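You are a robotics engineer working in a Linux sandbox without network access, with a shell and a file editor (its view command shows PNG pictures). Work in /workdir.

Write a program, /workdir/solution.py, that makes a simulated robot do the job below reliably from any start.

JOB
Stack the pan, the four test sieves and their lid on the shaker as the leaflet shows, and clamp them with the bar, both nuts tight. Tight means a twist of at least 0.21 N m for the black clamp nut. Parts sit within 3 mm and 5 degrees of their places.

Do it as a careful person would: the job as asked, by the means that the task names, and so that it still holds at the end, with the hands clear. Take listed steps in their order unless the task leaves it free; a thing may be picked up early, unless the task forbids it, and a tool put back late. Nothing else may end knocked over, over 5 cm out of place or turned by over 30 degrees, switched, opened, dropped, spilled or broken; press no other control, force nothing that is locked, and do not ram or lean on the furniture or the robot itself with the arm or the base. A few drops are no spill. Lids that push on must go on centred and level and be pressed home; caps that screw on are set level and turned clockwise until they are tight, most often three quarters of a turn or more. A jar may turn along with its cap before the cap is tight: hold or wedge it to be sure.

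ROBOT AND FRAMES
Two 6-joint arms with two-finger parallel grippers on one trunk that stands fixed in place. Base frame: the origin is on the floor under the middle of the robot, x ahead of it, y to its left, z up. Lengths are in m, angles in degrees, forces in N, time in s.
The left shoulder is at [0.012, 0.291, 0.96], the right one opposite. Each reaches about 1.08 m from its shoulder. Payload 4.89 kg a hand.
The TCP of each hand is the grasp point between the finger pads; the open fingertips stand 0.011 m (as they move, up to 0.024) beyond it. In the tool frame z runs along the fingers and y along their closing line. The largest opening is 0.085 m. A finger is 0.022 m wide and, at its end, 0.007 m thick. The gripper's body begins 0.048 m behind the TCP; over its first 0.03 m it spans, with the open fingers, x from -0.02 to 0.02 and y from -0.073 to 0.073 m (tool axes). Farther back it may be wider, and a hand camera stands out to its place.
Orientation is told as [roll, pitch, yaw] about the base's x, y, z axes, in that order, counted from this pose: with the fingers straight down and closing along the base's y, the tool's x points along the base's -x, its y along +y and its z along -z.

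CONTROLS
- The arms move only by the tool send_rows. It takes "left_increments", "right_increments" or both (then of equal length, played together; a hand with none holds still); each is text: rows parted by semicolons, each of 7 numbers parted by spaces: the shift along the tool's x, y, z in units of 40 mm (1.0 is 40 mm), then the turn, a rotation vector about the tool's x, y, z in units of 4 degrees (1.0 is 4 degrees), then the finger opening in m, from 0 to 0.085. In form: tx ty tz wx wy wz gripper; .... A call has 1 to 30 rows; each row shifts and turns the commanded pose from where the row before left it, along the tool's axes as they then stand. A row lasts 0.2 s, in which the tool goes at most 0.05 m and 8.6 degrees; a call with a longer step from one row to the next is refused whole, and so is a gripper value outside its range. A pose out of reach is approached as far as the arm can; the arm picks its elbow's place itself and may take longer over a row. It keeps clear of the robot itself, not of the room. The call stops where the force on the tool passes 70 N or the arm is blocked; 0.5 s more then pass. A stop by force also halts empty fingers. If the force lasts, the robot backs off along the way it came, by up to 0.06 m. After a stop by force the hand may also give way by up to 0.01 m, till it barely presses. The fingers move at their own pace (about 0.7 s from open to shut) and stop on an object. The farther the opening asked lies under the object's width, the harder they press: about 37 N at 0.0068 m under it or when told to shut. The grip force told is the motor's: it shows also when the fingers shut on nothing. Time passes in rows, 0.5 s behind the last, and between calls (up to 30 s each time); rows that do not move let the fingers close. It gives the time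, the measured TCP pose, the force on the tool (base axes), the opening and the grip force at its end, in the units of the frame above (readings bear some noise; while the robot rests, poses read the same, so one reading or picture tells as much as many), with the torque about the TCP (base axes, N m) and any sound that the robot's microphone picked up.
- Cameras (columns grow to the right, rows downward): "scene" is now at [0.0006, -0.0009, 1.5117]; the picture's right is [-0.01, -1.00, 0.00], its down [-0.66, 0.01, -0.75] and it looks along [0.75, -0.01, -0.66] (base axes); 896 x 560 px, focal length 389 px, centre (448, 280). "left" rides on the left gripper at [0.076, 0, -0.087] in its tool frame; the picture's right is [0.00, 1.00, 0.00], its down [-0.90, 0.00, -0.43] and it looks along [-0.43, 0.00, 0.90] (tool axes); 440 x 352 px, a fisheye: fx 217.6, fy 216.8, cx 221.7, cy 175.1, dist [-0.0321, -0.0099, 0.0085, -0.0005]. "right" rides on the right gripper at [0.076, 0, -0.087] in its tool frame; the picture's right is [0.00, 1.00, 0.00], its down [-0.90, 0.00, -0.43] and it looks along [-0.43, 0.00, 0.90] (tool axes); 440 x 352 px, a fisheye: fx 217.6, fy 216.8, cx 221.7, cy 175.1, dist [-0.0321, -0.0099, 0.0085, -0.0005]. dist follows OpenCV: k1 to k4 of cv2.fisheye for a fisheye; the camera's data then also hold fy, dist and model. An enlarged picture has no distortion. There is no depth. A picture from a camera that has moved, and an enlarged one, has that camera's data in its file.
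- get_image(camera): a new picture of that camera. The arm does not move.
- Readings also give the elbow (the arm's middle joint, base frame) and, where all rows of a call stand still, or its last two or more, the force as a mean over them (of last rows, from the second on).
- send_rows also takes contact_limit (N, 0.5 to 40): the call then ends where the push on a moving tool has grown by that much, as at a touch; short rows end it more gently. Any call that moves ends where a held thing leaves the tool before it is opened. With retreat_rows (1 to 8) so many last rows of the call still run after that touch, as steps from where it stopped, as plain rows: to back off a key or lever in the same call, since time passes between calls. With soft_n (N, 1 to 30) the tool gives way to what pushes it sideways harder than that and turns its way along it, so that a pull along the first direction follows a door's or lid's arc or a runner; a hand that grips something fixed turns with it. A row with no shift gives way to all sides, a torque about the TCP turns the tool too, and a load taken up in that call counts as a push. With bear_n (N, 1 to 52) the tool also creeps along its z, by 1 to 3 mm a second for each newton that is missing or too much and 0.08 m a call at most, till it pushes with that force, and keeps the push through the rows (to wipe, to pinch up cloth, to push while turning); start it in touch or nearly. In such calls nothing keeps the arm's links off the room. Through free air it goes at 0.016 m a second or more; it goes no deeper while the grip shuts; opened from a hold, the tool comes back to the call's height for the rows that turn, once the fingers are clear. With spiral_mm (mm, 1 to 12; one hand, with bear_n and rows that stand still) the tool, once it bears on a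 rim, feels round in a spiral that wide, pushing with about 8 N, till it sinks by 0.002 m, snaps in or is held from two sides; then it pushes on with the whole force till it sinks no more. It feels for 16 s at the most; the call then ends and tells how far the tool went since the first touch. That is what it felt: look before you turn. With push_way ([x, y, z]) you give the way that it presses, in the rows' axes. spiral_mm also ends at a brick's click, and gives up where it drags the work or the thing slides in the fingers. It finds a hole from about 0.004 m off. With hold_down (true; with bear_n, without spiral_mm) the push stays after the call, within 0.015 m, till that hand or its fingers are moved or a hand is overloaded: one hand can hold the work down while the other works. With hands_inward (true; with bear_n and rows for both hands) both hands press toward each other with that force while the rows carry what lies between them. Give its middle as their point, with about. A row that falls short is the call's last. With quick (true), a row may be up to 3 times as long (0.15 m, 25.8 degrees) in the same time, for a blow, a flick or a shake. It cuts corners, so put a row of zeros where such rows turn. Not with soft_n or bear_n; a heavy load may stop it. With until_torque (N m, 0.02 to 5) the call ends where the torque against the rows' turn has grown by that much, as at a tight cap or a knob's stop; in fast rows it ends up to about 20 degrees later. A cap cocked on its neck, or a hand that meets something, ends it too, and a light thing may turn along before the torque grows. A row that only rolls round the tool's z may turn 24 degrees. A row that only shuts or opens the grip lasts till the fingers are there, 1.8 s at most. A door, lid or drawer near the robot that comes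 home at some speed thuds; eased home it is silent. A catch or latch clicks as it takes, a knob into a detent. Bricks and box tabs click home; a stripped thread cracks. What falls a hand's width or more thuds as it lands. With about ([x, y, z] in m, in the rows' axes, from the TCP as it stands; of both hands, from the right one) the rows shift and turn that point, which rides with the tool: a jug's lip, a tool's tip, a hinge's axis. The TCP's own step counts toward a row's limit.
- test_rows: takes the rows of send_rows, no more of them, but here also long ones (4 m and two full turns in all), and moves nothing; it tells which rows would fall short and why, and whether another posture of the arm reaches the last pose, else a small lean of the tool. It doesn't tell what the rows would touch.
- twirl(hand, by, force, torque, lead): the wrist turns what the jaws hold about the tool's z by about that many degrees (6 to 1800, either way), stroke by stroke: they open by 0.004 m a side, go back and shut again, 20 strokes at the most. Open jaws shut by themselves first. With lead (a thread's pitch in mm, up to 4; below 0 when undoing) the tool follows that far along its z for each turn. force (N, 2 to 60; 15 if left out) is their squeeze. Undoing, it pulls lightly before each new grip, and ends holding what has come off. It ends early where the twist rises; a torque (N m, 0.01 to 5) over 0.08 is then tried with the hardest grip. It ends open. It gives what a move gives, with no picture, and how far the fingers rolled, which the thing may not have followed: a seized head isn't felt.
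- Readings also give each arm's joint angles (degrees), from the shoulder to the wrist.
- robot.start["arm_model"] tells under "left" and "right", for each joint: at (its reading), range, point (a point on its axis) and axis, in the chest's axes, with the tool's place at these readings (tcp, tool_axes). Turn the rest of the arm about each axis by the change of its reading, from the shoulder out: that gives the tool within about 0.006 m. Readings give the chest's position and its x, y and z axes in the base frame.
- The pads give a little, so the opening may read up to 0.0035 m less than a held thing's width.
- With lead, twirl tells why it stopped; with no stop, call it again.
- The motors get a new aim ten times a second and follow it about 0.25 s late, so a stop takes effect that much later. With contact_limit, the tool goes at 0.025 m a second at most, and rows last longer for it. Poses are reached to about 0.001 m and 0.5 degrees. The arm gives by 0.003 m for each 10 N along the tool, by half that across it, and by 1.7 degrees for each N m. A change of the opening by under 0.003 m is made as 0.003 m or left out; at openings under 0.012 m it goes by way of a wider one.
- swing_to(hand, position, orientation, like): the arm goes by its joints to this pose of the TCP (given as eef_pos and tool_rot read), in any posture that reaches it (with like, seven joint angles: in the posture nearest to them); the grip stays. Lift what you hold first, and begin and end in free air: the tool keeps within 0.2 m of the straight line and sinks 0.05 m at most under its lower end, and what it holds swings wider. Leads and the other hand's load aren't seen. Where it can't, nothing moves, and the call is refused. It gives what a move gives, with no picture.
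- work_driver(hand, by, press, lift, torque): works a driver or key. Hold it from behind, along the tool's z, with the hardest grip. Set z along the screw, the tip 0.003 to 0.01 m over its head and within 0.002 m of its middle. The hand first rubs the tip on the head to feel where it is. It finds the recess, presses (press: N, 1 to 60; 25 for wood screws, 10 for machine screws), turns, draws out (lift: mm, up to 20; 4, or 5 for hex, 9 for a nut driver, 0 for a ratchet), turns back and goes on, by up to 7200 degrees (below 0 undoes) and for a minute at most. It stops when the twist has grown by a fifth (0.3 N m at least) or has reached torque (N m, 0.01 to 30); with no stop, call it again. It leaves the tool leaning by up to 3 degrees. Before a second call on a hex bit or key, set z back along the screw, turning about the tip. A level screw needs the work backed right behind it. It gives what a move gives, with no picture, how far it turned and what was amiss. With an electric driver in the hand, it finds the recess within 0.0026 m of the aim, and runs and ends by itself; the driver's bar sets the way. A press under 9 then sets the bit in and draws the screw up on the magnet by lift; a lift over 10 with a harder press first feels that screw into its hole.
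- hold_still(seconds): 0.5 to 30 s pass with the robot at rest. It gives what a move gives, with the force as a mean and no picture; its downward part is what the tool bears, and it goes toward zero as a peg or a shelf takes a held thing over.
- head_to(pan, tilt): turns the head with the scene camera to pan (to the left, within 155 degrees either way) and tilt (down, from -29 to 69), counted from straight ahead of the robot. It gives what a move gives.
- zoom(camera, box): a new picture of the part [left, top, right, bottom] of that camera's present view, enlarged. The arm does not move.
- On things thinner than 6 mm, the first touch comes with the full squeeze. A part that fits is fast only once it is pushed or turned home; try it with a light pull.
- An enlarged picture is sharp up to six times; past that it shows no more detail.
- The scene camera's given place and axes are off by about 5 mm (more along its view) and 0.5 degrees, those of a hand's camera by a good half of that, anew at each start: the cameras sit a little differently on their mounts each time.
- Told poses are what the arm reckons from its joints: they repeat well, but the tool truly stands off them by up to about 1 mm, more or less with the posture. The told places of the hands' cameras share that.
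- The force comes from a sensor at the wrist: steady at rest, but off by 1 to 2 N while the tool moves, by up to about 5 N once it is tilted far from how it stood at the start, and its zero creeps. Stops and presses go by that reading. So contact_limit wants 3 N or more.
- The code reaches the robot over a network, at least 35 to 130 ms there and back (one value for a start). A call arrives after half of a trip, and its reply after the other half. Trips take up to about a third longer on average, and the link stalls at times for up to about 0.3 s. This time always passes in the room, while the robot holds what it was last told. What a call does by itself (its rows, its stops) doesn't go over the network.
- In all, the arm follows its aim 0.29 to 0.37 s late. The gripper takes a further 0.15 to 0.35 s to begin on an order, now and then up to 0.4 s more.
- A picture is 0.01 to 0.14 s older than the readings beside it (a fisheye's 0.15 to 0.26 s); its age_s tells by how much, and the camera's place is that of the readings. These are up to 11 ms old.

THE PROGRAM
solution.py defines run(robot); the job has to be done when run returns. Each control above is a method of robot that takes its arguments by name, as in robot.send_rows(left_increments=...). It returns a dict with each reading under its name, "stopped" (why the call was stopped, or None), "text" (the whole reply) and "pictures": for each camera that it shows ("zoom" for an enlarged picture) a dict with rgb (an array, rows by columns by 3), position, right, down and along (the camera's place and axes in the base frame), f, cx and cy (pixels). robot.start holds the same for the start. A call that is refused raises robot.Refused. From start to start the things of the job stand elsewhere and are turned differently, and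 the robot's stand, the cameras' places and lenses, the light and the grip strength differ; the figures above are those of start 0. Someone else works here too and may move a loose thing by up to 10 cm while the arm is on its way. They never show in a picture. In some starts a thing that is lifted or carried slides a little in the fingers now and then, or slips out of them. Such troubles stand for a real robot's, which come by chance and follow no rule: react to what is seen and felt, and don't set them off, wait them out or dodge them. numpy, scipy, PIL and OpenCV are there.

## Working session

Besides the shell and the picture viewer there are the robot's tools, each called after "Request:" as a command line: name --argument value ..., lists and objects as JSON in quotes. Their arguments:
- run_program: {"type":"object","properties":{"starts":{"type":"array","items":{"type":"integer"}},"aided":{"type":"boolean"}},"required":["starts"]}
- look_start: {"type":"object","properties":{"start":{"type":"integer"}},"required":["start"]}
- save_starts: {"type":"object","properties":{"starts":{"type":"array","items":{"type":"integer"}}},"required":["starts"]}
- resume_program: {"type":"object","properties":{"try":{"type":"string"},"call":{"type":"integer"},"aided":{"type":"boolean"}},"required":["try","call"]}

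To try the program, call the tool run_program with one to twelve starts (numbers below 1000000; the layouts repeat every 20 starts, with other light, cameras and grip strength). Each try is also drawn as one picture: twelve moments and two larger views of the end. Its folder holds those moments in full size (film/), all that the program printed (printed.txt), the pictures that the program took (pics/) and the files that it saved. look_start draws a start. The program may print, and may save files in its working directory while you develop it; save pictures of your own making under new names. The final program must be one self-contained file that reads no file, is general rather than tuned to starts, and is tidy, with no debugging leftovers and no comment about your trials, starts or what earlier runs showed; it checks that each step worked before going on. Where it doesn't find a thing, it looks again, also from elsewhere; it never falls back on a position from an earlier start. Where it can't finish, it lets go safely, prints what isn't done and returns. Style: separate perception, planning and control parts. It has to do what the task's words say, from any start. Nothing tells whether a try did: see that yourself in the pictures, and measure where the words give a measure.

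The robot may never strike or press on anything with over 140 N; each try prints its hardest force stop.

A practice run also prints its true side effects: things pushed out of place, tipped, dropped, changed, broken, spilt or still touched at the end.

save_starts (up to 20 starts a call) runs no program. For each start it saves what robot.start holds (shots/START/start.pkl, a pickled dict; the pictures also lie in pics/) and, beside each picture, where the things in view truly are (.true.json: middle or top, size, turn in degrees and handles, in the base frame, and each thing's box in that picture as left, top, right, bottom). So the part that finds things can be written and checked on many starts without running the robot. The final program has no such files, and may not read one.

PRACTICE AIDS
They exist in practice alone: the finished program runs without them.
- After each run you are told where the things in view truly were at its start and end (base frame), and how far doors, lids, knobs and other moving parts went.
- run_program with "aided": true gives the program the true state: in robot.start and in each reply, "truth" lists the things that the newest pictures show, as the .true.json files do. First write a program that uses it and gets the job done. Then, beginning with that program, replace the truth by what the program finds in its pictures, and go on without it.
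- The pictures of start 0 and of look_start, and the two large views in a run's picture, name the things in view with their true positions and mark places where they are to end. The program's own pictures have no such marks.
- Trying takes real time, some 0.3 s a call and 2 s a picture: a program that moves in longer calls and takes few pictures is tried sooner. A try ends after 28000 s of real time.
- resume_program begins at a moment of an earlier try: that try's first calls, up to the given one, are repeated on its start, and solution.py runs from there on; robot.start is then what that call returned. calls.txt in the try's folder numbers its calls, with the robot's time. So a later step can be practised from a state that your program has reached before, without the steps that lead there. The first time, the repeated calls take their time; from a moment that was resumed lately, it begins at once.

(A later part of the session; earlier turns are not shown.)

```bash
mkdir -p /workdir/dev; cd /workdir; cat > dev/base.py <<'EOF'
import numpy as np, pickle, cv2
from PIL import Image
from scipy.spatial.transform import Rotation as Rot
R0=np.diag([-1.,1,-1])
def rmat(rpy): return Rot.from_euler('xyz',rpy,degrees=True).as_matrix()@R0
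def rv(v): return Rot.from_rotvec(np.asarray(v,float),degrees=True).as_matrix()
def project(pic,P):
    d=np.asarray(P,float)-pic['position']
    x,y,z=d@pic['right'],d@pic['down'],d@pic['along']
    if pic.get('model')=='fisheye':
        r=np.hypot(x,y);th=np.arctan2(r,z);k=pic['dist']
        td=th*(1+k[0]*th**2+k[1]*th**4+k[2]*th**6+k[3]*th**8)
        s=td/np.maximum(r,1e-12)
        return np.stack([pic['cx']+pic['f']*x*s,pic['cy']+pic['fy']*y*s],-1)
    return np.stack([pic['cx']+pic['f']*x/z,pic['cy']+pic['f']*y/z],-1)
def ray(pic,uv):
    uv=np.asarray(uv,float)
    x=(uv[...,0]-pic['cx'])/pic['f'];y=(uv[...,1]-pic['cy'])/pic['f']
    return x[...,None]*pic['right']+y[...,None]*pic['down']+pic['along']
def onz(pic,uv,z):
    d=ray(pic,uv);return pic['position']+d*((z-pic['position'][2])/d[...,2])[...,None]
def ik(hand,p,R):
    s=1 if hand=='left' else -1
    z=R[:,2];c=np.asarray(p)-0.242*z-np.array([0.06,s*0.42,0.96])
    a=np.arctan2(c[1],c[0])+s*np.arcsin(0.134/np.hypot(c[0],c[1]))
    er=np.array([np.cos(a),np.sin(a),0]);ey=np.array([-np.sin(a),np.cos(a),0])
    u=np.cross(z,ey);u/=np.linalg.norm(u)
    w=c-0.1*u;r,h=w@er,w[2];D=np.hypot(r,h)
    q3=np.arccos(np.clip((D*D-.425**2-.392**2)/(2*.425*.392),-1,1))
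    q1=np.arctan2(r,h)-np.arctan2(.392*np.sin(q3),.425+.392*np.cos(q3))
    b=np.arctan2(-u[2],u@er)
    q5=np.arccos(-s*z@ey)
    q6=np.arctan2(np.cross(-u,R[:,0])@z,-u@R[:,0])
    return D,np.degrees([-s*a,q1,q3,q1+q3-b,q5,q6])
class Bot:
    def __init__(s,robot):
        s.r=robot;s.st=robot.start;s.g={'left':0.085,'right':0.085};s.log=open('log.txt','w');s.pics={}
    def say(s,*a): print(*a,file=s.log,flush=True)
    def pose(s,h): return np.array(s.st[h+'_eef_pos']),rmat(s.st[h+'_tool_rot'])
    def rows(s,h,p,Rb,g,step=0.035,turn=7):
        p0,Ra=s.pose(h);p=np.array(p,float)
        w=Rot.from_matrix(Ra.T@Rb).as_rotvec(degrees=True)
        n=int(max(1,np.ceil(np.linalg.norm(p-p0)/step),np.ceil(np.linalg.norm(w)/turn)))
        out=[];R=Ra
        for i in range(n):
            out.append(' '.join('%.5f'%v for v in [*(R.T@(p-p0)/n/0.04),*(w/n/4),g]))
            R=R@rv(w/n)
        return out
    def go(s,h,p=None,R=None,g=None,step=0.035,turn=7,**kw):
        if g is not None: s.g[h]=g
        if R is None: R=s.pose(h)[1]
        if p is None: p=s.pose(h)[0]
        while True:
            rows=s.rows(h,p,R,s.g[h],step,turn)
            s.st=s.r.send_rows(**{h+'_increments':';'.join(rows[:30])},**kw)
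            if len(rows)<=30 or s.st['stopped']: break
        s.show(h,p,R)
        return s.st
    def show(s,h,p=None,R=None):
        t=s.st;q,Q=s.pose(h)
        e='' if p is None else 'err %s %.2f'%(np.round((q-p)*1000,1),np.degrees(Rot.from_matrix(Q.T@R).magnitude()))
        s.say('%.1f'%t['clock'],h,t[h+'_eef_pos'],t[h+'_tool_rot'],'F',t[h+'_force'],'T',t[h+'_torque'],'w',t[h+'_width'],t[h+'_grip_force'],e,'stop:',t['stopped'],
              [l for l in t['text'].split('\n') if not l.startswith(('left','right','chest','head','clock'))])
    def keep(s,name,pic,cam):
        pic=dict(pic);pic['cam']=cam
        if cam!='scene': pic['tcp'],pic['R']=s.pose(cam)
        s.pics[name]=pic;Image.fromarray(pic['rgb']).save(name+'.png')
        pickle.dump({k:v for k,v in pic.items() if k!='rgb'},open(name+'.pk','wb'));return pic
    def image(s,cam,name):
        r=s.r.get_image(camera=cam);s.truth=r.get('truth');return s.keep(name,r['pictures'][cam],cam)
    def campic(s,cam):
        p0=dict(s.r.start['pictures'][cam])
        if cam=='scene': return p0
        pa,Ra=np.array(s.r.start[cam+'_eef_pos']),rmat(s.r.start[cam+'_tool_rot']);pb,Rb=s.pose(cam);M=Rb@Ra.T
        p0['position']=pb+M@(p0['position']-pa)
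        for k in('right','down','along'): p0[k]=M@p0[k]
        return p0
    def zoom(s,cam,name,P,rad,ry=None):
        c=s.campic(cam);u,v=project(c,P);w=c['f']*rad/np.linalg.norm(np.array(P)-c['position']);h=w if ry is None else w*ry/rad
        H,W=c['rgb'].shape[:2]
        box=[int(max(0,u-w)),int(max(0,v-h)),int(min(W,u+w)),int(min(H,v+h))]
        r=s.r.zoom(camera=cam,box=box);s.truth=r.get('truth');return s.keep(name,r['pictures']['zoom'],cam)
def load(path):
    p=pickle.load(open(path+'.pk','rb'));p['rgb']=np.array(Image.open(path+'.png').convert('RGB'));return p
def tool(az,tilt,yaw=0):
    return rv([0,0,az])@rv([0,-tilt,0])@rv([0,0,yaw])@R0
EOF
cat > dev/e2.py <<'EOF'
def run(robot):
    b=Bot(robot)
    b.go('left',[0.5,0.6,1.15],R0); b.go('right',[0.5,-0.6,1.15],R0)
    b.image('scene','scene')
    b.zoom('scene','leaflet',[1.12,0.27,0.87],0.27,0.18)
    b.zoom('scene','shaker',[0.89,0.05,0.84],0.22,0.137)
    b.zoom('scene','zl',[0.82,0.27,0.76],0.36,0.225)
    b.zoom('scene','zr',[0.82,-0.17,0.76],0.36,0.225)
EOF
cat dev/base.py dev/e2.py > solution.py
cd dev; python3 -c "
from base import *
print(ik('left',[0.4564, 0.1298, 1.1865],R0),ik('right',[0.5415, -0.2798, 1.1179],R0),ik('left',[0.7003, 0.2995, 0.8399],R0))"
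```

```text
(np.float64(0.5986286934583024), array([ 20.37882014,  -2.27849025,  85.85787116,  83.57938091,
        90.        , -20.37882014])) (np.float64(0.5539042094376453), array([ 0.73640731, -1.07024045, 94.73057681, 93.66033636, 90.        ,
        0.73640731])) (np.float64(0.5512582546505558), array([ -1.21051308,  32.14126629,  95.23532187, 127.37658816,
        90.        ,   1.21051308]))
```

Request:
run_program --starts '[0,1,2,3,4,5,6,7,8,9]' --aided true

```text
start 0: the program ran to its end; ended at 8 s after 7 calls; force stops 0; side effects: none; picture: runs/003_start0/film.png
truly, at the start (base frame, m): steel catch pan middle [0.812, -0.174, 0.756], turned -88.0 degrees; blue test sieve middle [0.943, 0.441, 0.756], turned -90.0 degrees; green test sieve middle [0.849, -0.339, 0.756], turned -100.0 degrees; yellow test sieve middle [0.695, 0.302, 0.756], turned -99.0 degrees; red test sieve middle [0.927, 0.305, 0.756], turned -97.0 degrees; sieve lid middle [0.994, -0.167, 0.757], turned -74.0 degrees; clamp bar middle [0.696, 0.059, 0.758], turned -107.0 degrees; black clamp nut middle [0.795, 0.263, 0.748], turned 6.0 degrees; black clamp nut middle [0.655, -0.09, 0.748], turned 26.0 degrees
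truly, at the end (base frame, m): steel catch pan middle [0.812, -0.174, 0.756], turned -88.0 degrees; blue test sieve middle [0.943, 0.441, 0.756], turned -90.0 degrees; green test sieve middle [0.849, -0.339, 0.756], turned -100.0 degrees; yellow test sieve middle [0.695, 0.302, 0.756], turned -99.0 degrees; red test sieve middle [0.927, 0.305, 0.756], turned -97.0 degrees; sieve lid middle [0.994, -0.167, 0.757], turned -74.0 degrees; clamp bar middle [0.696, 0.059, 0.758], turned -107.0 degrees; black clamp nut middle [0.795, 0.263, 0.748], turned 6.0 degrees; black clamp nut middle [0.655, -0.09, 0.748], turned 26.0 degrees

start 1: the program ran to its end; ended at 9 s after 7 calls; force stops 0; side effects: none; picture: runs/003_start1/film.png
truly, at the start (base frame, m): steel catch pan middle [0.8, -0.167, 0.756], turned -79.0 degrees; blue test sieve middle [0.916, 0.447, 0.756], turned -108.0 degrees; green test sieve middle [0.883, -0.35, 0.756], turned -120.0 degrees; yellow test sieve middle [0.696, 0.401, 0.756], turned -71.0 degrees; red test sieve middle [0.929, 0.255, 0.756], turned -86.0 degrees; sieve lid middle [1.041, -0.139, 0.757], turned -92.0 degrees; clamp bar middle [0.721, 0.031, 0.758], turned -69.0 degrees; black clamp nut middle [0.72, 0.186, 0.748], turned 24.0 degrees; black clamp nut middle [0.702, -0.133, 0.748], turned -7.0 degrees; bar rest middle [0.721, 0.031, 0.746], turned -69.0 degrees
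truly, at the end (base frame, m): steel catch pan middle [0.8, -0.167, 0.756], turned -79.0 degrees; blue test sieve middle [0.916, 0.447, 0.756], turned -108.0 degrees; green test sieve middle [0.883, -0.35, 0.756], turned -120.0 degrees; yellow test sieve middle [0.696, 0.401, 0.756], turned -71.0 degrees; red test sieve middle [0.929, 0.255, 0.756], turned -86.0 degrees; sieve lid middle [1.041, -0.139, 0.757], turned -92.0 degrees; clamp bar middle [0.721, 0.031, 0.758], turned -69.0 degrees; black clamp nut middle [0.72, 0.186, 0.748], turned 24.0 degrees; black clamp nut middle [0.702, -0.133, 0.748], turned -7.0 degrees

start 2: the program ran to its end; ended at 7 s after 7 calls; force stops 0; side effects: none; picture: runs/003_start2/film.png
truly, at the start (base frame, m): steel catch pan middle [0.802, -0.171, 0.756], turned -96.0 degrees; blue test sieve middle [0.898, 0.427, 0.756], turned -92.0 degrees; green test sieve middle [0.744, -0.313, 0.756], turned -109.0 degrees; yellow test sieve middle [0.702, 0.361, 0.756], turned -68.0 degrees; red test sieve middle [0.912, 0.271, 0.756], turned -73.0 degrees; sieve lid middle [0.977, -0.19, 0.757], turned -66.0 degrees; clamp bar middle [0.708, 0.029, 0.758], turned -87.0 degrees; black clamp nut middle [0.66, 0.159, 0.748], turned -29.0 degrees; black clamp nut middle [0.697, -0.12, 0.748], turned 6.0 degrees
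truly, at the end (base frame, m): steel catch pan middle [0.802, -0.171, 0.756], turned -96.0 degrees; blue test sieve middle [0.898, 0.427, 0.756], turned -92.0 degrees; green test sieve middle [0.744, -0.313, 0.756], turned -109.0 degrees; yellow test sieve middle [0.702, 0.361, 0.756], turned -68.0 degrees; red test sieve middle [0.912, 0.271, 0.756], turned -73.0 degrees; sieve lid middle [0.977, -0.19, 0.757], turned -66.0 degrees; clamp bar middle [0.708, 0.029, 0.758], turned -87.0 degrees; black clamp nut middle [0.66, 0.159, 0.748], turned -29.0 degrees; black clamp nut middle [0.697, -0.12, 0.748], turned 6.0 degrees

start 3: the program ran to its end; ended at 8 s after 7 calls; force stops 0; side effects: none; picture: runs/003_start3/film.png
truly, at the start (base frame, m): steel catch pan middle [0.803, -0.167, 0.756], turned -88.0 degrees; blue test sieve middle [0.919, 0.414, 0.756], turned -96.0 degrees; green test sieve middle [0.859, -0.299, 0.756], turned -88.0 degrees; yellow test sieve middle [0.723, 0.318, 0.756], turned -94.0 degrees; red test sieve middle [0.89, 0.273, 0.756], turned -100.0 degrees; sieve lid middle [1.028, -0.076, 0.757], turned -112.0 degrees; clamp bar middle [0.682, 0.056, 0.758], turned -103.0 degrees; black clamp nut middle [0.76, 0.19, 0.748], turned -29.0 degrees; black clamp nut middle [0.662, -0.112, 0.748], turned -18.0 degrees
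truly, at the end (base frame, m): steel catch pan middle [0.803, -0.167, 0.756], turned -88.0 degrees; blue test sieve middle [0.919, 0.414, 0.756], turned -96.0 degrees; green test sieve middle [0.859, -0.299, 0.756], turned -88.0 degrees; yellow test sieve middle [0.723, 0.318, 0.756], turned -94.0 degrees; red test sieve middle [0.89, 0.273, 0.756], turned -100.0 degrees; sieve lid middle [1.028, -0.076, 0.757], turned -112.0 degrees; clamp bar middle [0.682, 0.056, 0.758], turned -103.0 degrees; black clamp nut middle [0.76, 0.19, 0.748], turned -29.0 degrees; black clamp nut middle [0.662, -0.112, 0.748], turned -18.0 degrees

start 4: the program ran to its end; ended at 8 s after 7 calls; force stops 0; side effects: none; picture: runs/003_start4/film.png
truly, at the start (base frame, m): steel catch pan middle [0.794, -0.172, 0.756], turned -99.0 degrees; blue test sieve middle [0.929, 0.448, 0.756], turned -89.0 degrees; green test sieve middle [0.927, -0.33, 0.756], turned -110.0 degrees; yellow test sieve middle [0.722, 0.31, 0.756], turned -97.0 degrees; red test sieve middle [0.879, 0.296, 0.756], turned -74.0 degrees; sieve lid middle [0.99, -0.155, 0.757], turned -115.0 degrees; clamp bar middle [0.702, 0.061, 0.758], turned -73.0 degrees; black clamp nut middle [0.658, 0.209, 0.748], turned -8.0 degrees; black clamp nut middle [0.674, -0.139, 0.748], turned -10.0 degrees
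truly, at the end (base frame, m): steel catch pan middle [0.794, -0.172, 0.756], turned -99.0 degrees; blue test sieve middle [0.929, 0.448, 0.756], turned -89.0 degrees; green test sieve middle [0.927, -0.33, 0.756], turned -110.0 degrees; yellow test sieve middle [0.722, 0.31, 0.756], turned -97.0 degrees; red test sieve middle [0.879, 0.296, 0.756], turned -74.0 degrees; sieve lid middle [0.99, -0.155, 0.757], turned -115.0 degrees; clamp bar middle [0.702, 0.061, 0.758], turned -73.0 degrees; black clamp nut middle [0.658, 0.209, 0.748], turned -8.0 degrees; black clamp nut middle [0.674, -0.139, 0.748], turned -10.0 degrees

start 5: the program ran to its end; ended at 8 s after 7 calls; force stops 0; side effects: none; picture: runs/003_start5/film.png
truly, at the start (base frame, m): steel catch pan middle [0.796, -0.14, 0.756], turned -107.0 degrees; blue test sieve middle [0.901, 0.448, 0.756], turned -86.0 degrees; green test sieve middle [0.908, -0.318, 0.756], turned -129.0 degrees; yellow test sieve middle [0.702, 0.379, 0.756], turned -71.0 degrees; red test sieve middle [0.901, 0.285, 0.756], turned -77.0 degrees; sieve lid middle [0.978, -0.16, 0.757], turned -101.0 degrees; clamp bar middle [0.71, 0.065, 0.758], turned -93.0 degrees; black clamp nut middle [0.723, 0.277, 0.748], turned -16.0 degrees; black clamp nut middle [0.663, -0.07, 0.748], turned 24.0 degrees; bar rest middle [0.71, 0.065, 0.746], turned -93.0 degrees
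truly, at the end (base frame, m): steel catch pan middle [0.796, -0.14, 0.756], turned -107.0 degrees; blue test sieve middle [0.901, 0.448, 0.756], turned -86.0 degrees; green test sieve middle [0.908, -0.318, 0.756], turned -129.0 degrees; yellow test sieve middle [0.702, 0.379, 0.756], turned -71.0 degrees; red test sieve middle [0.901, 0.285, 0.756], turned -77.0 degrees; sieve lid middle [0.978, -0.16, 0.757], turned -101.0 degrees; clamp bar middle [0.71, 0.065, 0.758], turned -93.0 degrees; black clamp nut middle [0.723, 0.277, 0.748], turned -16.0 degrees; black clamp nut middle [0.663, -0.07, 0.748], turned 24.0 degrees

start 6: the program ran to its end; ended at 9 s after 7 calls; force stops 0; side effects: none; picture: runs/003_start6/film.png
truly, at the start (base frame, m): steel catch pan middle [0.791, -0.172, 0.756], turned -103.0 degrees; blue test sieve middle [0.963, 0.424, 0.756], turned -107.0 degrees; green test sieve middle [0.907, -0.343, 0.756], turned -80.0 degrees; yellow test sieve middle [0.705, 0.391, 0.756], turned -113.0 degrees; red test sieve middle [0.887, 0.28, 0.756], turned -83.0 degrees; sieve lid middle [0.95, -0.182, 0.757], turned -57.0 degrees; clamp bar middle [0.724, 0.015, 0.758], turned -80.0 degrees; black clamp nut middle [0.664, 0.172, 0.748], turned 8.0 degrees; black clamp nut middle [0.662, -0.139, 0.748], turned 11.0 degrees
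truly, at the end (base frame, m): steel catch pan middle [0.791, -0.172, 0.756], turned -103.0 degrees; blue test sieve middle [0.963, 0.424, 0.756], turned -107.0 degrees; green test sieve middle [0.907, -0.343, 0.756], turned -80.0 degrees; yellow test sieve middle [0.705, 0.391, 0.756], turned -113.0 degrees; red test sieve middle [0.887, 0.28, 0.756], turned -83.0 degrees; sieve lid middle [0.95, -0.182, 0.757], turned -57.0 degrees; clamp bar middle [0.724, 0.015, 0.758], turned -80.0 degrees; black clamp nut middle [0.664, 0.172, 0.748], turned 8.0 degrees; black clamp nut middle [0.662, -0.139, 0.748], turned 11.0 degrees

start 7: the program ran to its end; ended at 8 s after 7 calls; force stops 0; side effects: none; picture: runs/003_start7/film.png
truly, at the start (base frame, m): steel catch pan middle [0.787, -0.142, 0.756], turned -87.0 degrees; blue test sieve middle [0.923, 0.432, 0.756], turned -78.0 degrees; green test sieve middle [0.789, -0.282, 0.756], turned -107.0 degrees; yellow test sieve middle [0.714, 0.341, 0.756], turned -69.0 degrees; red test sieve middle [0.858, 0.298, 0.756], turned -92.0 degrees; sieve lid middle [1.041, -0.165, 0.757], turned -84.0 degrees; clamp bar middle [0.728, 0.08, 0.758], turned -98.0 degrees; black clamp nut middle [0.746, 0.222, 0.748], turned -19.0 degrees; black clamp nut middle [0.659, -0.082, 0.748], turned 2.0 degrees
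truly, at the end (base frame, m): steel catch pan middle [0.787, -0.142, 0.756], turned -87.0 degrees; blue test sieve middle [0.923, 0.432, 0.756], turned -78.0 degrees; green test sieve middle [0.789, -0.282, 0.756], turned -107.0 degrees; yellow test sieve middle [0.714, 0.341, 0.756], turned -69.0 degrees; red test sieve middle [0.858, 0.298, 0.756], turned -92.0 degrees; sieve lid middle [1.041, -0.165, 0.757], turned -84.0 degrees; clamp bar middle [0.728, 0.08, 0.758], turned -98.0 degrees; black clamp nut middle [0.746, 0.222, 0.748], turned -19.0 degrees; black clamp nut middle [0.659, -0.082, 0.748], turned 2.0 degrees

start 8: the program ran to its end; ended at 8 s after 7 calls; force stops 0; side effects: none; picture: runs/003_start8/film.png
truly, at the start (base frame, m): steel catch pan middle [0.792, -0.153, 0.756], turned -93.0 degrees; blue test sieve middle [0.914, 0.399, 0.756], turned -98.0 degrees; green test sieve middle [0.812, -0.338, 0.756], turned -124.0 degrees; yellow test sieve middle [0.729, 0.413, 0.756], turned -83.0 degrees; red test sieve middle [0.862, 0.252, 0.756], turned -78.0 degrees; sieve lid middle [0.955, -0.145, 0.757], turned -107.0 degrees; clamp bar middle [0.688, 0.021, 0.758], turned -65.0 degrees; black clamp nut middle [0.754, 0.198, 0.748], turned 21.0 degrees; black clamp nut middle [0.651, -0.111, 0.748], turned -11.0 degrees
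truly, at the end (base frame, m): steel catch pan middle [0.792, -0.153, 0.756], turned -93.0 degrees; blue test sieve middle [0.914, 0.399, 0.756], turned -98.0 degrees; green test sieve middle [0.812, -0.338, 0.756], turned -124.0 degrees; yellow test sieve middle [0.729, 0.413, 0.756], turned -83.0 degrees; red test sieve middle [0.862, 0.252, 0.756], turned -78.0 degrees; sieve lid middle [0.955, -0.145, 0.757], turned -107.0 degrees; clamp bar middle [0.688, 0.021, 0.758], turned -65.0 degrees; black clamp nut middle [0.754, 0.198, 0.748], turned 21.0 degrees; black clamp nut middle [0.651, -0.111, 0.748], turned -11.0 degrees

start 9: the program ran to its end; ended at 8 s after 7 calls; force stops 0; side effects: none; picture: runs/003_start9/film.png
truly, at the start (base frame, m): steel catch pan middle [0.794, -0.152, 0.756], turned -77.0 degrees; blue test sieve middle [0.919, 0.404, 0.756], turned -97.0 degrees; green test sieve middle [0.797, -0.32, 0.756], turned -114.0 degrees; yellow test sieve middle [0.696, 0.361, 0.756], turned -82.0 degrees; red test sieve middle [0.888, 0.266, 0.756], turned -87.0 degrees; sieve lid middle [1.052, -0.056, 0.757], turned -117.0 degrees; clamp bar middle [0.683, 0.056, 0.758], turned -96.0 degrees; black clamp nut middle [0.675, 0.188, 0.748], turned 12.0 degrees; black clamp nut middle [0.65, -0.106, 0.748], turned -16.0 degrees
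truly, at the end (base frame, m): steel catch pan middle [0.794, -0.152, 0.756], turned -77.0 degrees; blue test sieve middle [0.919, 0.404, 0.756], turned -97.0 degrees; green test sieve middle [0.797, -0.32, 0.756], turned -114.0 degrees; yellow test sieve middle [0.696, 0.361, 0.756], turned -82.0 degrees; red test sieve middle [0.888, 0.266, 0.756], turned -87.0 degrees; sieve lid middle [1.052, -0.056, 0.757], turned -117.0 degrees; clamp bar middle [0.683, 0.056, 0.758], turned -96.0 degrees; black clamp nut middle [0.675, 0.188, 0.748], turned 12.0 degrees; black clamp nut middle [0.65, -0.106, 0.748], turned -16.0 degrees
```

```bash
cd /workdir; python3 - <<'EOF'
import sys;sys.path.insert(0,'dev')
from base import *
W=Image.new('RGB',(4*400,3*250))
for s in range(10):
    W.paste(Image.open(f'runs/003_start{s}/leaflet.png').resize((400,250),Image.LANCZOS),((s%4)*400,(s//4)*250))
    p=load(f'runs/003_start{s}/shaker')
    g=cv2.cvtColor(p['rgb'],cv2.COLOR_RGB2GRAY).astype(np.float32)
    xs=np.arange(0.75,1.05,0.0005);ys=np.arange(-0.12,0.22,0.0005)
    X,Y=np.meshgrid(xs,ys,indexing='ij');uv=project(p,np.stack([X,Y,X*0+0.79],-1)).astype(np.float32)
    t=cv2.remap(g,uv[...,0],uv[...,1],cv2.INTER_LINEAR,borderValue=128)
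    m=(t<0.62*np.median(t)).astype(np.uint8);m=cv2.morphologyEx(m,cv2.MORPH_CLOSE,np.ones((25,25)));m=cv2.morphologyEx(m,cv2.MORPH_OPEN,np.ones((61,61)))
    c=max(cv2.findContours(m,cv2.RETR_EXTERNAL,cv2.CHAIN_APPROX_NONE)[0],key=cv2.contourArea)
    (a,b),(w,h),an=cv2.minAreaRect(c);x,y=xs[0]+b*.0005,ys[0]+a*.0005
    print(s,'%.3f %.3f  %.3f %.3f %.1f'%(x,y,w*.0005,h*.0005,an),'right rod: L %.3f R %.3f'%(np.hypot(x-.06,y-.072-.42),np.hypot(x-.06,y-.072+.42)),'left rod L %.3f'%np.hypot(x-.06,y+.072-.42))
W.save('tmp/a.png')
EOF
```

```text
0 0.883 0.057  0.136 0.184 90.0 right rod: L 0.931 R 0.917 left rod L 0.873
1 0.915 0.079  0.218 0.250 90.0 right rod: L 0.949 R 0.955 left rod L 0.896
2 0.883 0.051  0.134 0.185 90.0 right rod: L 0.934 R 0.915 left rod L 0.876
3 0.885 0.041  0.185 0.136 0.4 right rod: L 0.940 R 0.912 left rod L 0.880
4 0.859 0.046  0.132 0.183 90.0 right rod: L 0.915 R 0.891 left rod L 0.855
5 0.868 0.046  0.133 0.184 89.5 right rod: L 0.923 R 0.899 left rod L 0.863
6 0.893 0.048  0.137 0.186 90.0 right rod: L 0.944 R 0.922 left rod L 0.885
7 0.883 0.046  0.137 0.184 90.0 right rod: L 0.936 R 0.912 left rod L 0.876
8 0.881 0.046  0.136 0.185 90.0 right rod: L 0.934 R 0.911 left rod L 0.875
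9 0.862 0.057  0.132 0.183 89.5 right rod: L 0.913 R 0.899 left rod L 0.854
```

View /workdir/tmp/a.png

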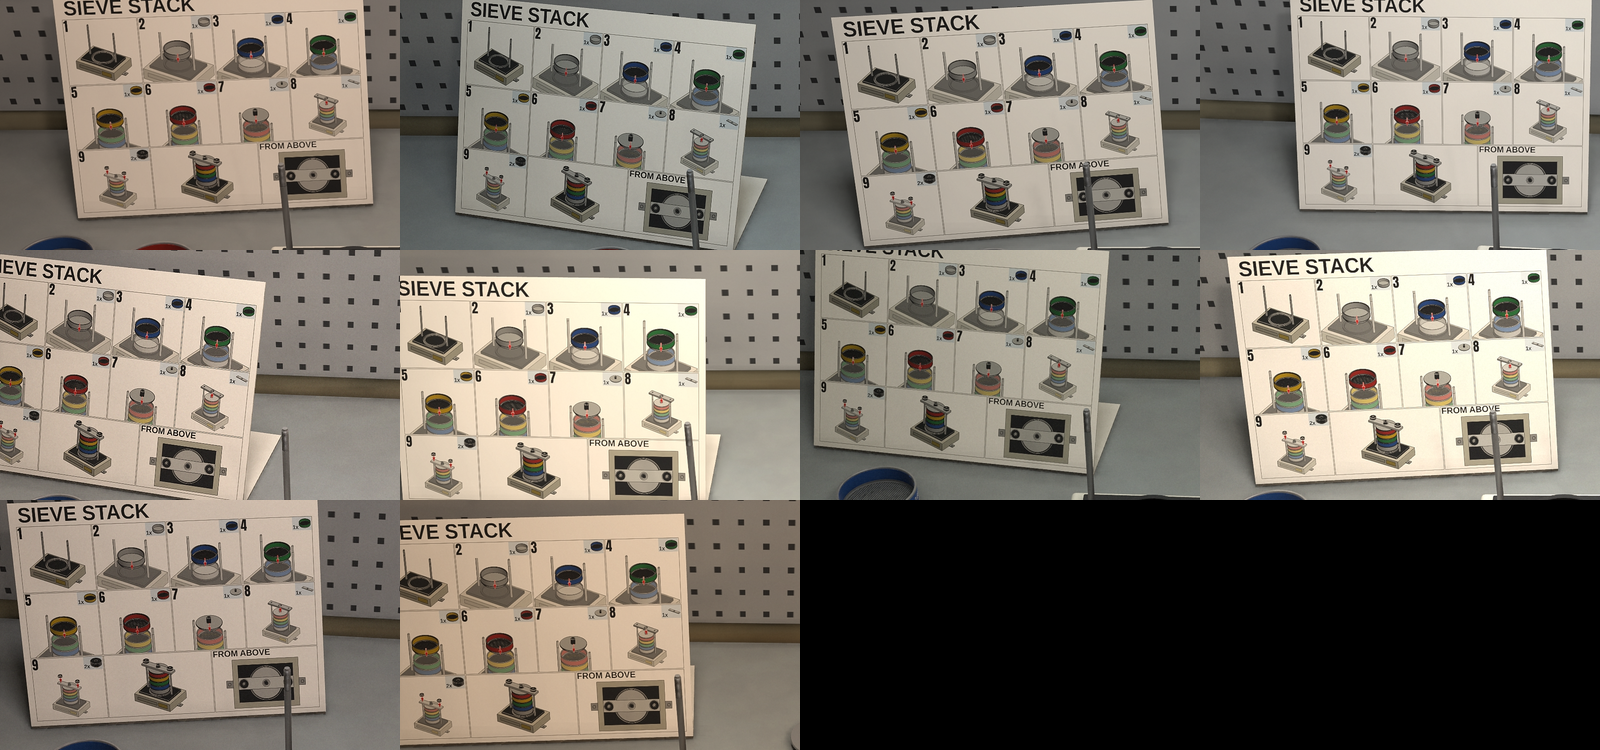

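```bash
cd /workdir; cat > dev/e3.py <<'EOF'
def run(robot):
    b=Bot(robot)
    b.go('right',[0.5,-0.6,1.15],R0)
    b.go('left',[0.64,0.45,0.85],R0)
    for w in (0.085,0.05,0.03,0.003):
        b.go('left',[0.64,0.45,0.775],R0,w);b.go('left',[0.64,0.45,0.775],R0,w)
        b.go('left',[0.64,0.45,0.745],R0,step=0.001,contact_limit=4)
        b.st=robot.hold_still(seconds=0.5);b.show('left')
        b.go('left',[0.64,0.45,0.775],R0)
    def present(name,off,yaw,rad):
        for k,t in enumerate((0,-33,-70)):
            R=tool(0,t,yaw);p=np.array([0.42,0.0,1.24])
            c=rv([0,-t,0])@np.array(off)
            b.go('left',p-c,R);b.zoom('scene',f'{name}{k}',p,rad,rad*.62)
            if k==0: b.image('left',name+'_h');b.zoom('left',name+'_hz',p,rad)
    # sieve
    R=tool(0,0,0);p=np.array([0.695,0.302+0.051,0.779])
    b.go('left',p+[0,0,0.05],R,0.025);b.go('left',p,R,step=0.01,contact_limit=5);b.go('left',p,R,0.0);b.image('left','sg')
    b.go('left',p+[0,0,0.15],R);b.st=robot.hold_still(seconds=1);b.show('left');b.say(b.r.get_image(camera='left')['truth'])
    present('sieve',[0,-0.051,-0.025],0,0.075)
    b.go('left',p+[0,0,0.15],R);b.go('left',p+[0,0,0.001],R,step=0.01);b.go('left',None,R,0.025);b.go('left',p+[0,0,0.1],R)
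    # nut
    p=np.array([0.795,0.263,0.768])
    b.go('left',p+[0,0,0.06],R,0.05);b.go('left',p,R,step=0.01,contact_limit=5);b.go('left',p,R,0.0)
    b.go('left',p+[0,0,0.15],R);b.st=robot.hold_still(seconds=1);b.show('left')
    present('nut',[0,0,-0.02],0,0.04)
    b.go('left',p+[0,0,0.15],R);b.go('left',p+[0,0,0.001],R,step=0.01);b.go('left',None,R,0.05);b.go('left',p+[0,0,0.1],R)
    # bar
    R=tool(0,0,73);p=np.array([0.696,0.059,0.774])
    b.go('left',p+[0,0,0.09],R,0.06);b.go('left',p,R,step=0.01,contact_limit=5);b.go('left',p,R,0.0)
    b.go('left',p+[0,0,0.15],R);b.st=robot.hold_still(seconds=1);b.show('left')
    present('bar',[0,0,-0.02],90,0.11)
    b.go('left',p+[0,0,0.15],R);b.go('left',p+[0,0,0.001],R,step=0.01);b.go('left',None,R,0.06);b.go('left',p+[0,0,0.1],R)
EOF
cat dev/base.py dev/e3.py > solution.py
```

```text
(no output)
```

Request:
run_program --starts '[0]' --aided true

```text
start 0: the program ran to its end; ended at 128 s after 75 calls; force stops 0; side effects: none; picture: runs/004_start0/film.png
truly, at the start (base frame, m): steel catch pan middle [0.812, -0.174, 0.756], turned -88.0 degrees; blue test sieve middle [0.943, 0.441, 0.756], turned -90.0 degrees; green test sieve middle [0.849, -0.339, 0.756], turned -100.0 degrees; yellow test sieve middle [0.695, 0.302, 0.756], turned -99.0 degrees; red test sieve middle [0.927, 0.305, 0.756], turned -97.0 degrees; sieve lid middle [0.994, -0.167, 0.757], turned -74.0 degrees; clamp bar middle [0.696, 0.059, 0.758], turned -107.0 degrees; black clamp nut middle [0.795, 0.263, 0.748], turned 6.0 degrees; black clamp nut middle [0.655, -0.09, 0.748], turned 26.0 degrees
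truly, at the end (base frame, m): steel catch pan middle [0.812, -0.174, 0.756], turned -88.0 degrees; blue test sieve middle [0.943, 0.441, 0.756], turned -90.0 degrees; green test sieve middle [0.849, -0.339, 0.756], turned -100.0 degrees; yellow test sieve middle [0.696, 0.302, 0.756], turned -99.0 degrees; red test sieve middle [0.927, 0.305, 0.756], turned -97.0 degrees; sieve lid middle [0.994, -0.167, 0.757], turned -74.0 degrees; clamp bar middle [0.697, 0.059, 0.758], turned -107.0 degrees; black clamp nut middle [0.796, 0.263, 0.748], turned 6.0 degrees; black clamp nut middle [0.655, -0.09, 0.748], turned 26.0 degrees; bar rest middle [0.696, 0.059, 0.746], turned -107.0 degrees
```

```bash
cd /workdir; d=$(ls -d runs/*_start0 | tail -1); cut -c1-250 $d/log.txt | sed 's/stop: None//' | awk 'NR<=34 || /w 0.03/' | cut -c1-230 | head -50; cat > dev/mont.py <<'EOF'
import sys
from PIL import Image
cols=int(sys.argv[1]);w=int(sys.argv[2]);fs=sys.argv[3:]
ims=[Image.open(f).convert('RGB') for f in fs]
ims=[i.resize((w,int(i.height*w/i.width)),Image.LANCZOS) for i in ims]
rows=[ims[i:i+cols] for i in range(0,len(ims),cols)]
W=Image.new('RGB',(cols*w,sum(max(i.height for i in r) for r in rows)));y=0
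for r in rows:
    for k,i in enumerate(r): W.paste(i,(k*w,y))
    y+=max(i.height for i in r)
W.save('/workdir/tmp/a.png')
EOF
python3 dev/mont.py 3 600 $d/{sieve,nut,bar}{0,1,2}.png
```

```text
2.7 right [0.5006, -0.6004, 1.1503] [0.1, -0.1, 0.0] F [-0.3, 0.1, 0.5] T [-0.02, -0.05, 0.0] w 0.0851 0.0 err [ 0.6 -0.4  0.3] 0.14  []
6.4 left [0.6388, 0.4493, 0.8503] [-0.1, 0.1, 0.0] F [-0.4, -0.3, 0.7] T [0.05, -0.05, -0.02] w 0.0851 0.1 err [-1.2 -0.7  0.3] 0.14  []
7.7 left [0.6402, 0.4502, 0.7757] [0.0, 0.0, 0.0] F [-0.2, -0.2, 0.6] T [0.03, -0.02, 0.0] w 0.0851 0.0 err [0.2 0.2 0.7] 0.00  []
8.6 left [0.6402, 0.4501, 0.7748] [0.0, 0.0, 0.0] F [-0.1, -0.3, 0.5] T [0.05, 0.01, 0.0] w 0.0851 0.1 err [ 0.2  0.1 -0.2] 0.00  []
14.5 left [0.6404, 0.4503, 0.7508] [0.0, 0.0, 0.0] F [0.3, 0.3, 1.1] T [-0.02, 0.02, 0.0] w 0.0851 0.2 err [0.4 0.3 5.8] 0.00 stop: stopped in row 27 (left hand): the force on the tool changed by as much as was asked; the commande
15.6 left [0.6404, 0.4503, 0.7508] [0.0, 0.0, 0.0] F [0.3, 0.2, 0.8] T [-0.02, 0.04, 0.01] w 0.0851 0.1   []
16.5 left [0.6393, 0.4493, 0.775] [0.0, 0.0, 0.0] F [-0.1, 0.0, -0.3] T [0.02, 0.0, 0.0] w 0.0851 0.1 err [-0.7 -0.7  0. ] 0.00  []
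17.9 left [0.6405, 0.4503, 0.7751] [0.0, 0.0, 0.0] F [-0.1, -0.2, 0.0] T [0.05, 0.0, 0.0] w 0.0506 0.1 err [0.5 0.3 0.1] 0.00  []
18.8 left [0.6405, 0.4503, 0.7752] [0.0, 0.0, 0.0] F [-0.1, 0.0, 0.0] T [0.01, -0.01, 0.0] w 0.0506 0.1 err [0.5 0.3 0.2] 0.00  []
22.7 left [0.6403, 0.4502, 0.7608] [0.0, 0.0, 0.0] F [-0.3, -0.1, 1.5] T [0.01, 0.0, 0.0] w 0.0506 0.3 err [ 0.3  0.2 15.8] 0.00 stop: stopped in row 16 (left hand): the force on the tool changed by as much as was asked; the comma
23.8 left [0.6403, 0.4502, 0.7608] [0.0, 0.0, 0.0] F [0.0, -0.1, 0.3] T [0.03, 0.0, 0.0] w 0.0506 0.1   []
24.6 left [0.6402, 0.4503, 0.7747] [0.0, 0.0, 0.0] F [0.0, -0.1, -0.2] T [0.03, -0.02, -0.02] w 0.0506 0.0 err [ 0.2  0.3 -0.3] 0.00  []
25.9 left [0.6403, 0.4503, 0.775] [0.0, 0.0, 0.0] F [-0.2, -0.1, -0.1] T [0.03, -0.04, -0.01] w 0.0304 0.2 err [0.3 0.3 0. ] 0.00  []
26.8 left [0.6393, 0.4492, 0.7757] [0.0, 0.0, 0.0] F [0.0, -0.1, -0.3] T [0.03, 0.02, -0.01] w 0.0304 0.1 err [-0.7 -0.8  0.7] 0.00  []
30.3 left [0.6393, 0.4494, 0.7636] [0.0, 0.0, 0.0] F [0.0, 0.2, 1.0] T [-0.02, -0.01, 0.0] w 0.0304 0.0 err [-0.7 -0.6 18.6] 0.00 stop: stopped in row 15 (left hand): the force on the tool changed by as much as was asked; the comm
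31.4 left [0.6393, 0.4494, 0.7636] [0.0, 0.0, 0.0] F [-0.5, 0.0, 0.4] T [-0.01, -0.07, 0.0] w 0.0304 0.1   []
32.3 left [0.6401, 0.4494, 0.775] [0.0, -0.1, 0.0] F [0.0, -0.1, 0.1] T [0.01, 0.01, -0.02] w 0.0304 0.1 err [ 0.1 -0.6  0. ] 0.10  []
33.8 left [0.6401, 0.4503, 0.7753] [0.0, -0.1, 0.0] F [-0.2, 0.0, 0.1] T [0.0, -0.02, -0.02] w 0.0029 0.0 err [0.1 0.3 0.3] 0.10  []
34.7 left [0.6401, 0.4503, 0.7752] [0.0, -0.1, 0.0] F [-0.3, -0.1, 0.2] T [0.02, -0.04, -0.02] w 0.0029 0.1 err [0.1 0.3 0.2] 0.10  []
38.1 left [0.6393, 0.4503, 0.7642] [0.0, 0.0, 0.0] F [0.2, 0.0, 0.9] T [0.01, 0.03, 0.01] w 0.0029 0.0 err [-0.7  0.3 19.2] 0.00 stop: stopped in row 14 (left hand): the force on the tool changed by as much as was asked; the comma
39.2 left [0.6393, 0.4503, 0.7642] [0.0, -0.1, 0.0] F [0.1, 0.1, 0.4] T [0.0, 0.02, 0.01] w 0.0029 0.0   []
40.1 left [0.6404, 0.4499, 0.7748] [0.1, 0.3, 0.0] F [-0.2, -0.1, 0.4] T [0.02, -0.01, -0.02] w 0.0029 0.1 err [ 0.4 -0.1 -0.2] 0.32  []
41.6 left [0.6951, 0.3527, 0.8297] [0.1, 0.0, 0.1] F [-0.2, 0.4, 0.0] T [-0.05, -0.02, -0.01] w 0.025 0.0 err [ 0.1 -0.3  0.7] 0.14  []
44.4 left [0.6954, 0.3529, 0.7788] [0.0, 0.0, 0.1] F [-0.1, 0.1, 0.6] T [-0.01, -0.03, 0.0] w 0.025 0.0 err [ 0.4 -0.1 -0.2] 0.10  []
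45.8 left [0.6943, 0.3527, 0.7789] [0.1, 0.0, 0.1] F [0.0, 0.1, 0.1] T [0.03, -0.04, 0.01] w 0.0032 32.4 err [-0.7 -0.3 -0.1] 0.14  []
47.7 left [0.6946, 0.3538, 0.929] [-0.2, -0.1, -0.5] F [-0.2, 0.2, -1.8] T [0.08, -0.03, -0.02] w 0.0032 33.0 err [-0.4  0.8  0. ] 0.55  []
49.3 left [0.6947, 0.3537, 0.9289] [-0.2, -0.2, -0.5] F [-0.1, 0.2, -1.4] T [0.06, -0.01, -0.01] w 0.0032 32.6   []
[{'name': 'steel catch pan', 'centre': [0.812, -0.174, 0.756], 'size': [0.105, 0.105, 0.032], 'yaw': -88.0, 'tilt': 0, 'foot_top_z': [0.74, 0.772]}, {'name': 'blue test sieve', 'centre': [0.943, 0.441, 0.756], 'size': [0.105, 0.10
53.2 left [0.4217, 0.0503, 1.2653] [0.1, 0.1, 0.0] F [-0.2, 0.5, -1.4] T [0.03, -0.02, -0.01] w 0.0032 32.8 err [ 1.7 -0.7  0.3] 0.14  []
55.7 left [0.4333, 0.0512, 1.2615] [-0.3, 32.9, -0.1] F [-0.1, -0.2, -1.1] T [0.11, -0.04, -0.02] w 0.0032 33.0 err [-0.3  0.2  0.5] 0.28  []
58.3 left [0.4446, 0.0512, 1.2489] [0.9, 70.3, 0.9] F [0.6, -0.6, -1.5] T [0.14, 0.01, -0.06] w 0.0032 32.5 err [1.1 0.2 0.3] 0.43  []
62.3 left [0.6948, 0.3522, 0.9286] [-0.3, -0.3, 0.3] F [-0.3, 0.0, -0.8] T [0.08, -0.03, -0.01] w 0.0032 32.3 err [-0.2 -0.8 -0.4] 0.52  []
66.0 left [0.6957, 0.3526, 0.7804] [-0.1, -0.2, -0.2] F [-0.2, 0.0, -1.0] T [0.08, -0.01, 0.01] w 0.0032 32.9 err [ 0.7 -0.4  0.4] 0.30  []
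67.5 left [0.6958, 0.3527, 0.7804] [-0.1, 0.3, -0.2] F [-0.1, 0.2, 0.3] T [-0.02, -0.01, 0.0] w 0.025 0.0 err [0.1 0.1 0. ] 0.37  []
75.1 left [0.7947, 0.2632, 0.7677] [0.0, -0.2, 0.3] F [0.0, 0.1, 0.5] T [0.01, 0.01, 0.01] w 0.0317 36.5 err [-0.3  0.2 -0.3] 0.36  []
76.8 left [0.7961, 0.2631, 0.9181] [0.0, 0.2, -0.2] F [-0.2, 0.0, -0.4] T [0.01, -0.01, -0.03] w 0.0317 37.0 err [1.1 0.1 0.1] 0.28  []
78.4 left [0.7956, 0.263, 0.9189] [0.0, 0.1, -0.2] F [0.0, 0.2, -0.2] T [-0.01, 0.01, -0.02] w 0.0317 36.4   []
82.5 left [0.4206, -0.0012, 1.2591] [0.0, 0.1, -0.2] F [0.1, 0.2, -0.4] T [-0.01, 0.01, 0.0] w 0.0317 36.9 err [ 0.6 -1.2 -0.9] 0.22  []
85.2 left [0.431, -0.0003, 1.257] [0.3, 33.0, 0.2] F [-0.1, -0.1, 0.3] T [0.03, -0.04, -0.02] w 0.0317 36.7 err [ 0.1 -0.3  0.2] 0.25  []
87.3 left [0.4358, 0.0007, 1.2492] [-0.1, 57.8, 0.0] F [0.8, -0.5, 0.2] T [0.05, 0.05, -0.04] w 0.0317 37.1 err [-3.   0.7  2.4] 12.20  []
91.6 left [0.7946, 0.2644, 0.9205] [0.0, -0.1, 0.3] F [-0.5, -0.1, 0.5] T [0.02, -0.08, 0.0] w 0.0317 36.6 err [-0.4  1.4  2.5] 0.32  []
95.5 left [0.7954, 0.2632, 0.7678] [0.0, 0.0, -0.2] F [-0.4, 0.0, 1.3] T [0.01, -0.01, 0.0] w 0.0317 36.7 err [ 0.4  0.2 -1.2] 0.20  []
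106.9 left [0.6961, 0.0586, 0.7737] [-0.2, 0.2, 72.9] F [-0.2, 0.2, 0.5] T [-0.07, 0.01, -0.01] w 0.0381 37.1 err [ 0.1 -0.4 -0.3] 0.30  []
108.6 left [0.6956, 0.059, 0.9244] [-0.1, -0.3, 73.4] F [-0.3, 0.3, -1.8] T [-0.03, -0.04, -0.01] w 0.0381 36.7 err [-0.4  0.   0.4] 0.51  []
110.2 left [0.6957, 0.059, 0.9243] [-0.1, -0.3, 73.4] F [-0.4, 0.1, -1.7] T [-0.01, -0.05, -0.01] w 0.0381 37.2   []
113.5 left [0.4207, 0.0015, 1.2608] [0.2, 0.1, 89.8] F [-0.1, -0.1, -1.8] T [0.04, -0.02, -0.01] w 0.0381 36.8 err [0.7 1.5 0.8] 0.30  []
115.9 left [0.4315, -0.0005, 1.2572] [32.8, 0.0, 90.0] F [0.0, -0.3, -1.2] T [0.04, -0.03, -0.02] w 0.0381 36.6 err [ 0.6 -0.5  0.4] 0.20  []
118.0 left [0.4353, 0.0005, 1.2485] [58.1, 0.0, 90.1] F [0.5, -0.4, -1.2] T [0.06, -0.01, -0.03] w 0.0381 36.8 err [-3.5  0.5  1.7] 11.90  []
121.7 left [0.6954, 0.059, 0.9248] [0.1, -0.2, 73.2] F [-0.3, 0.1, -1.1] T [0.0, -0.06, 0.01] w 0.0381 36.9 err [-0.6  0.   0.8] 0.30  []
125.4 left [0.6965, 0.0589, 0.7746] [0.0, 0.3, 72.7] F [-0.2, 0.1, -1.1] T [-0.01, -0.03, 0.01] w 0.0381 36.7 err [ 0.5 -0.1 -0.4] 0.42  []
```

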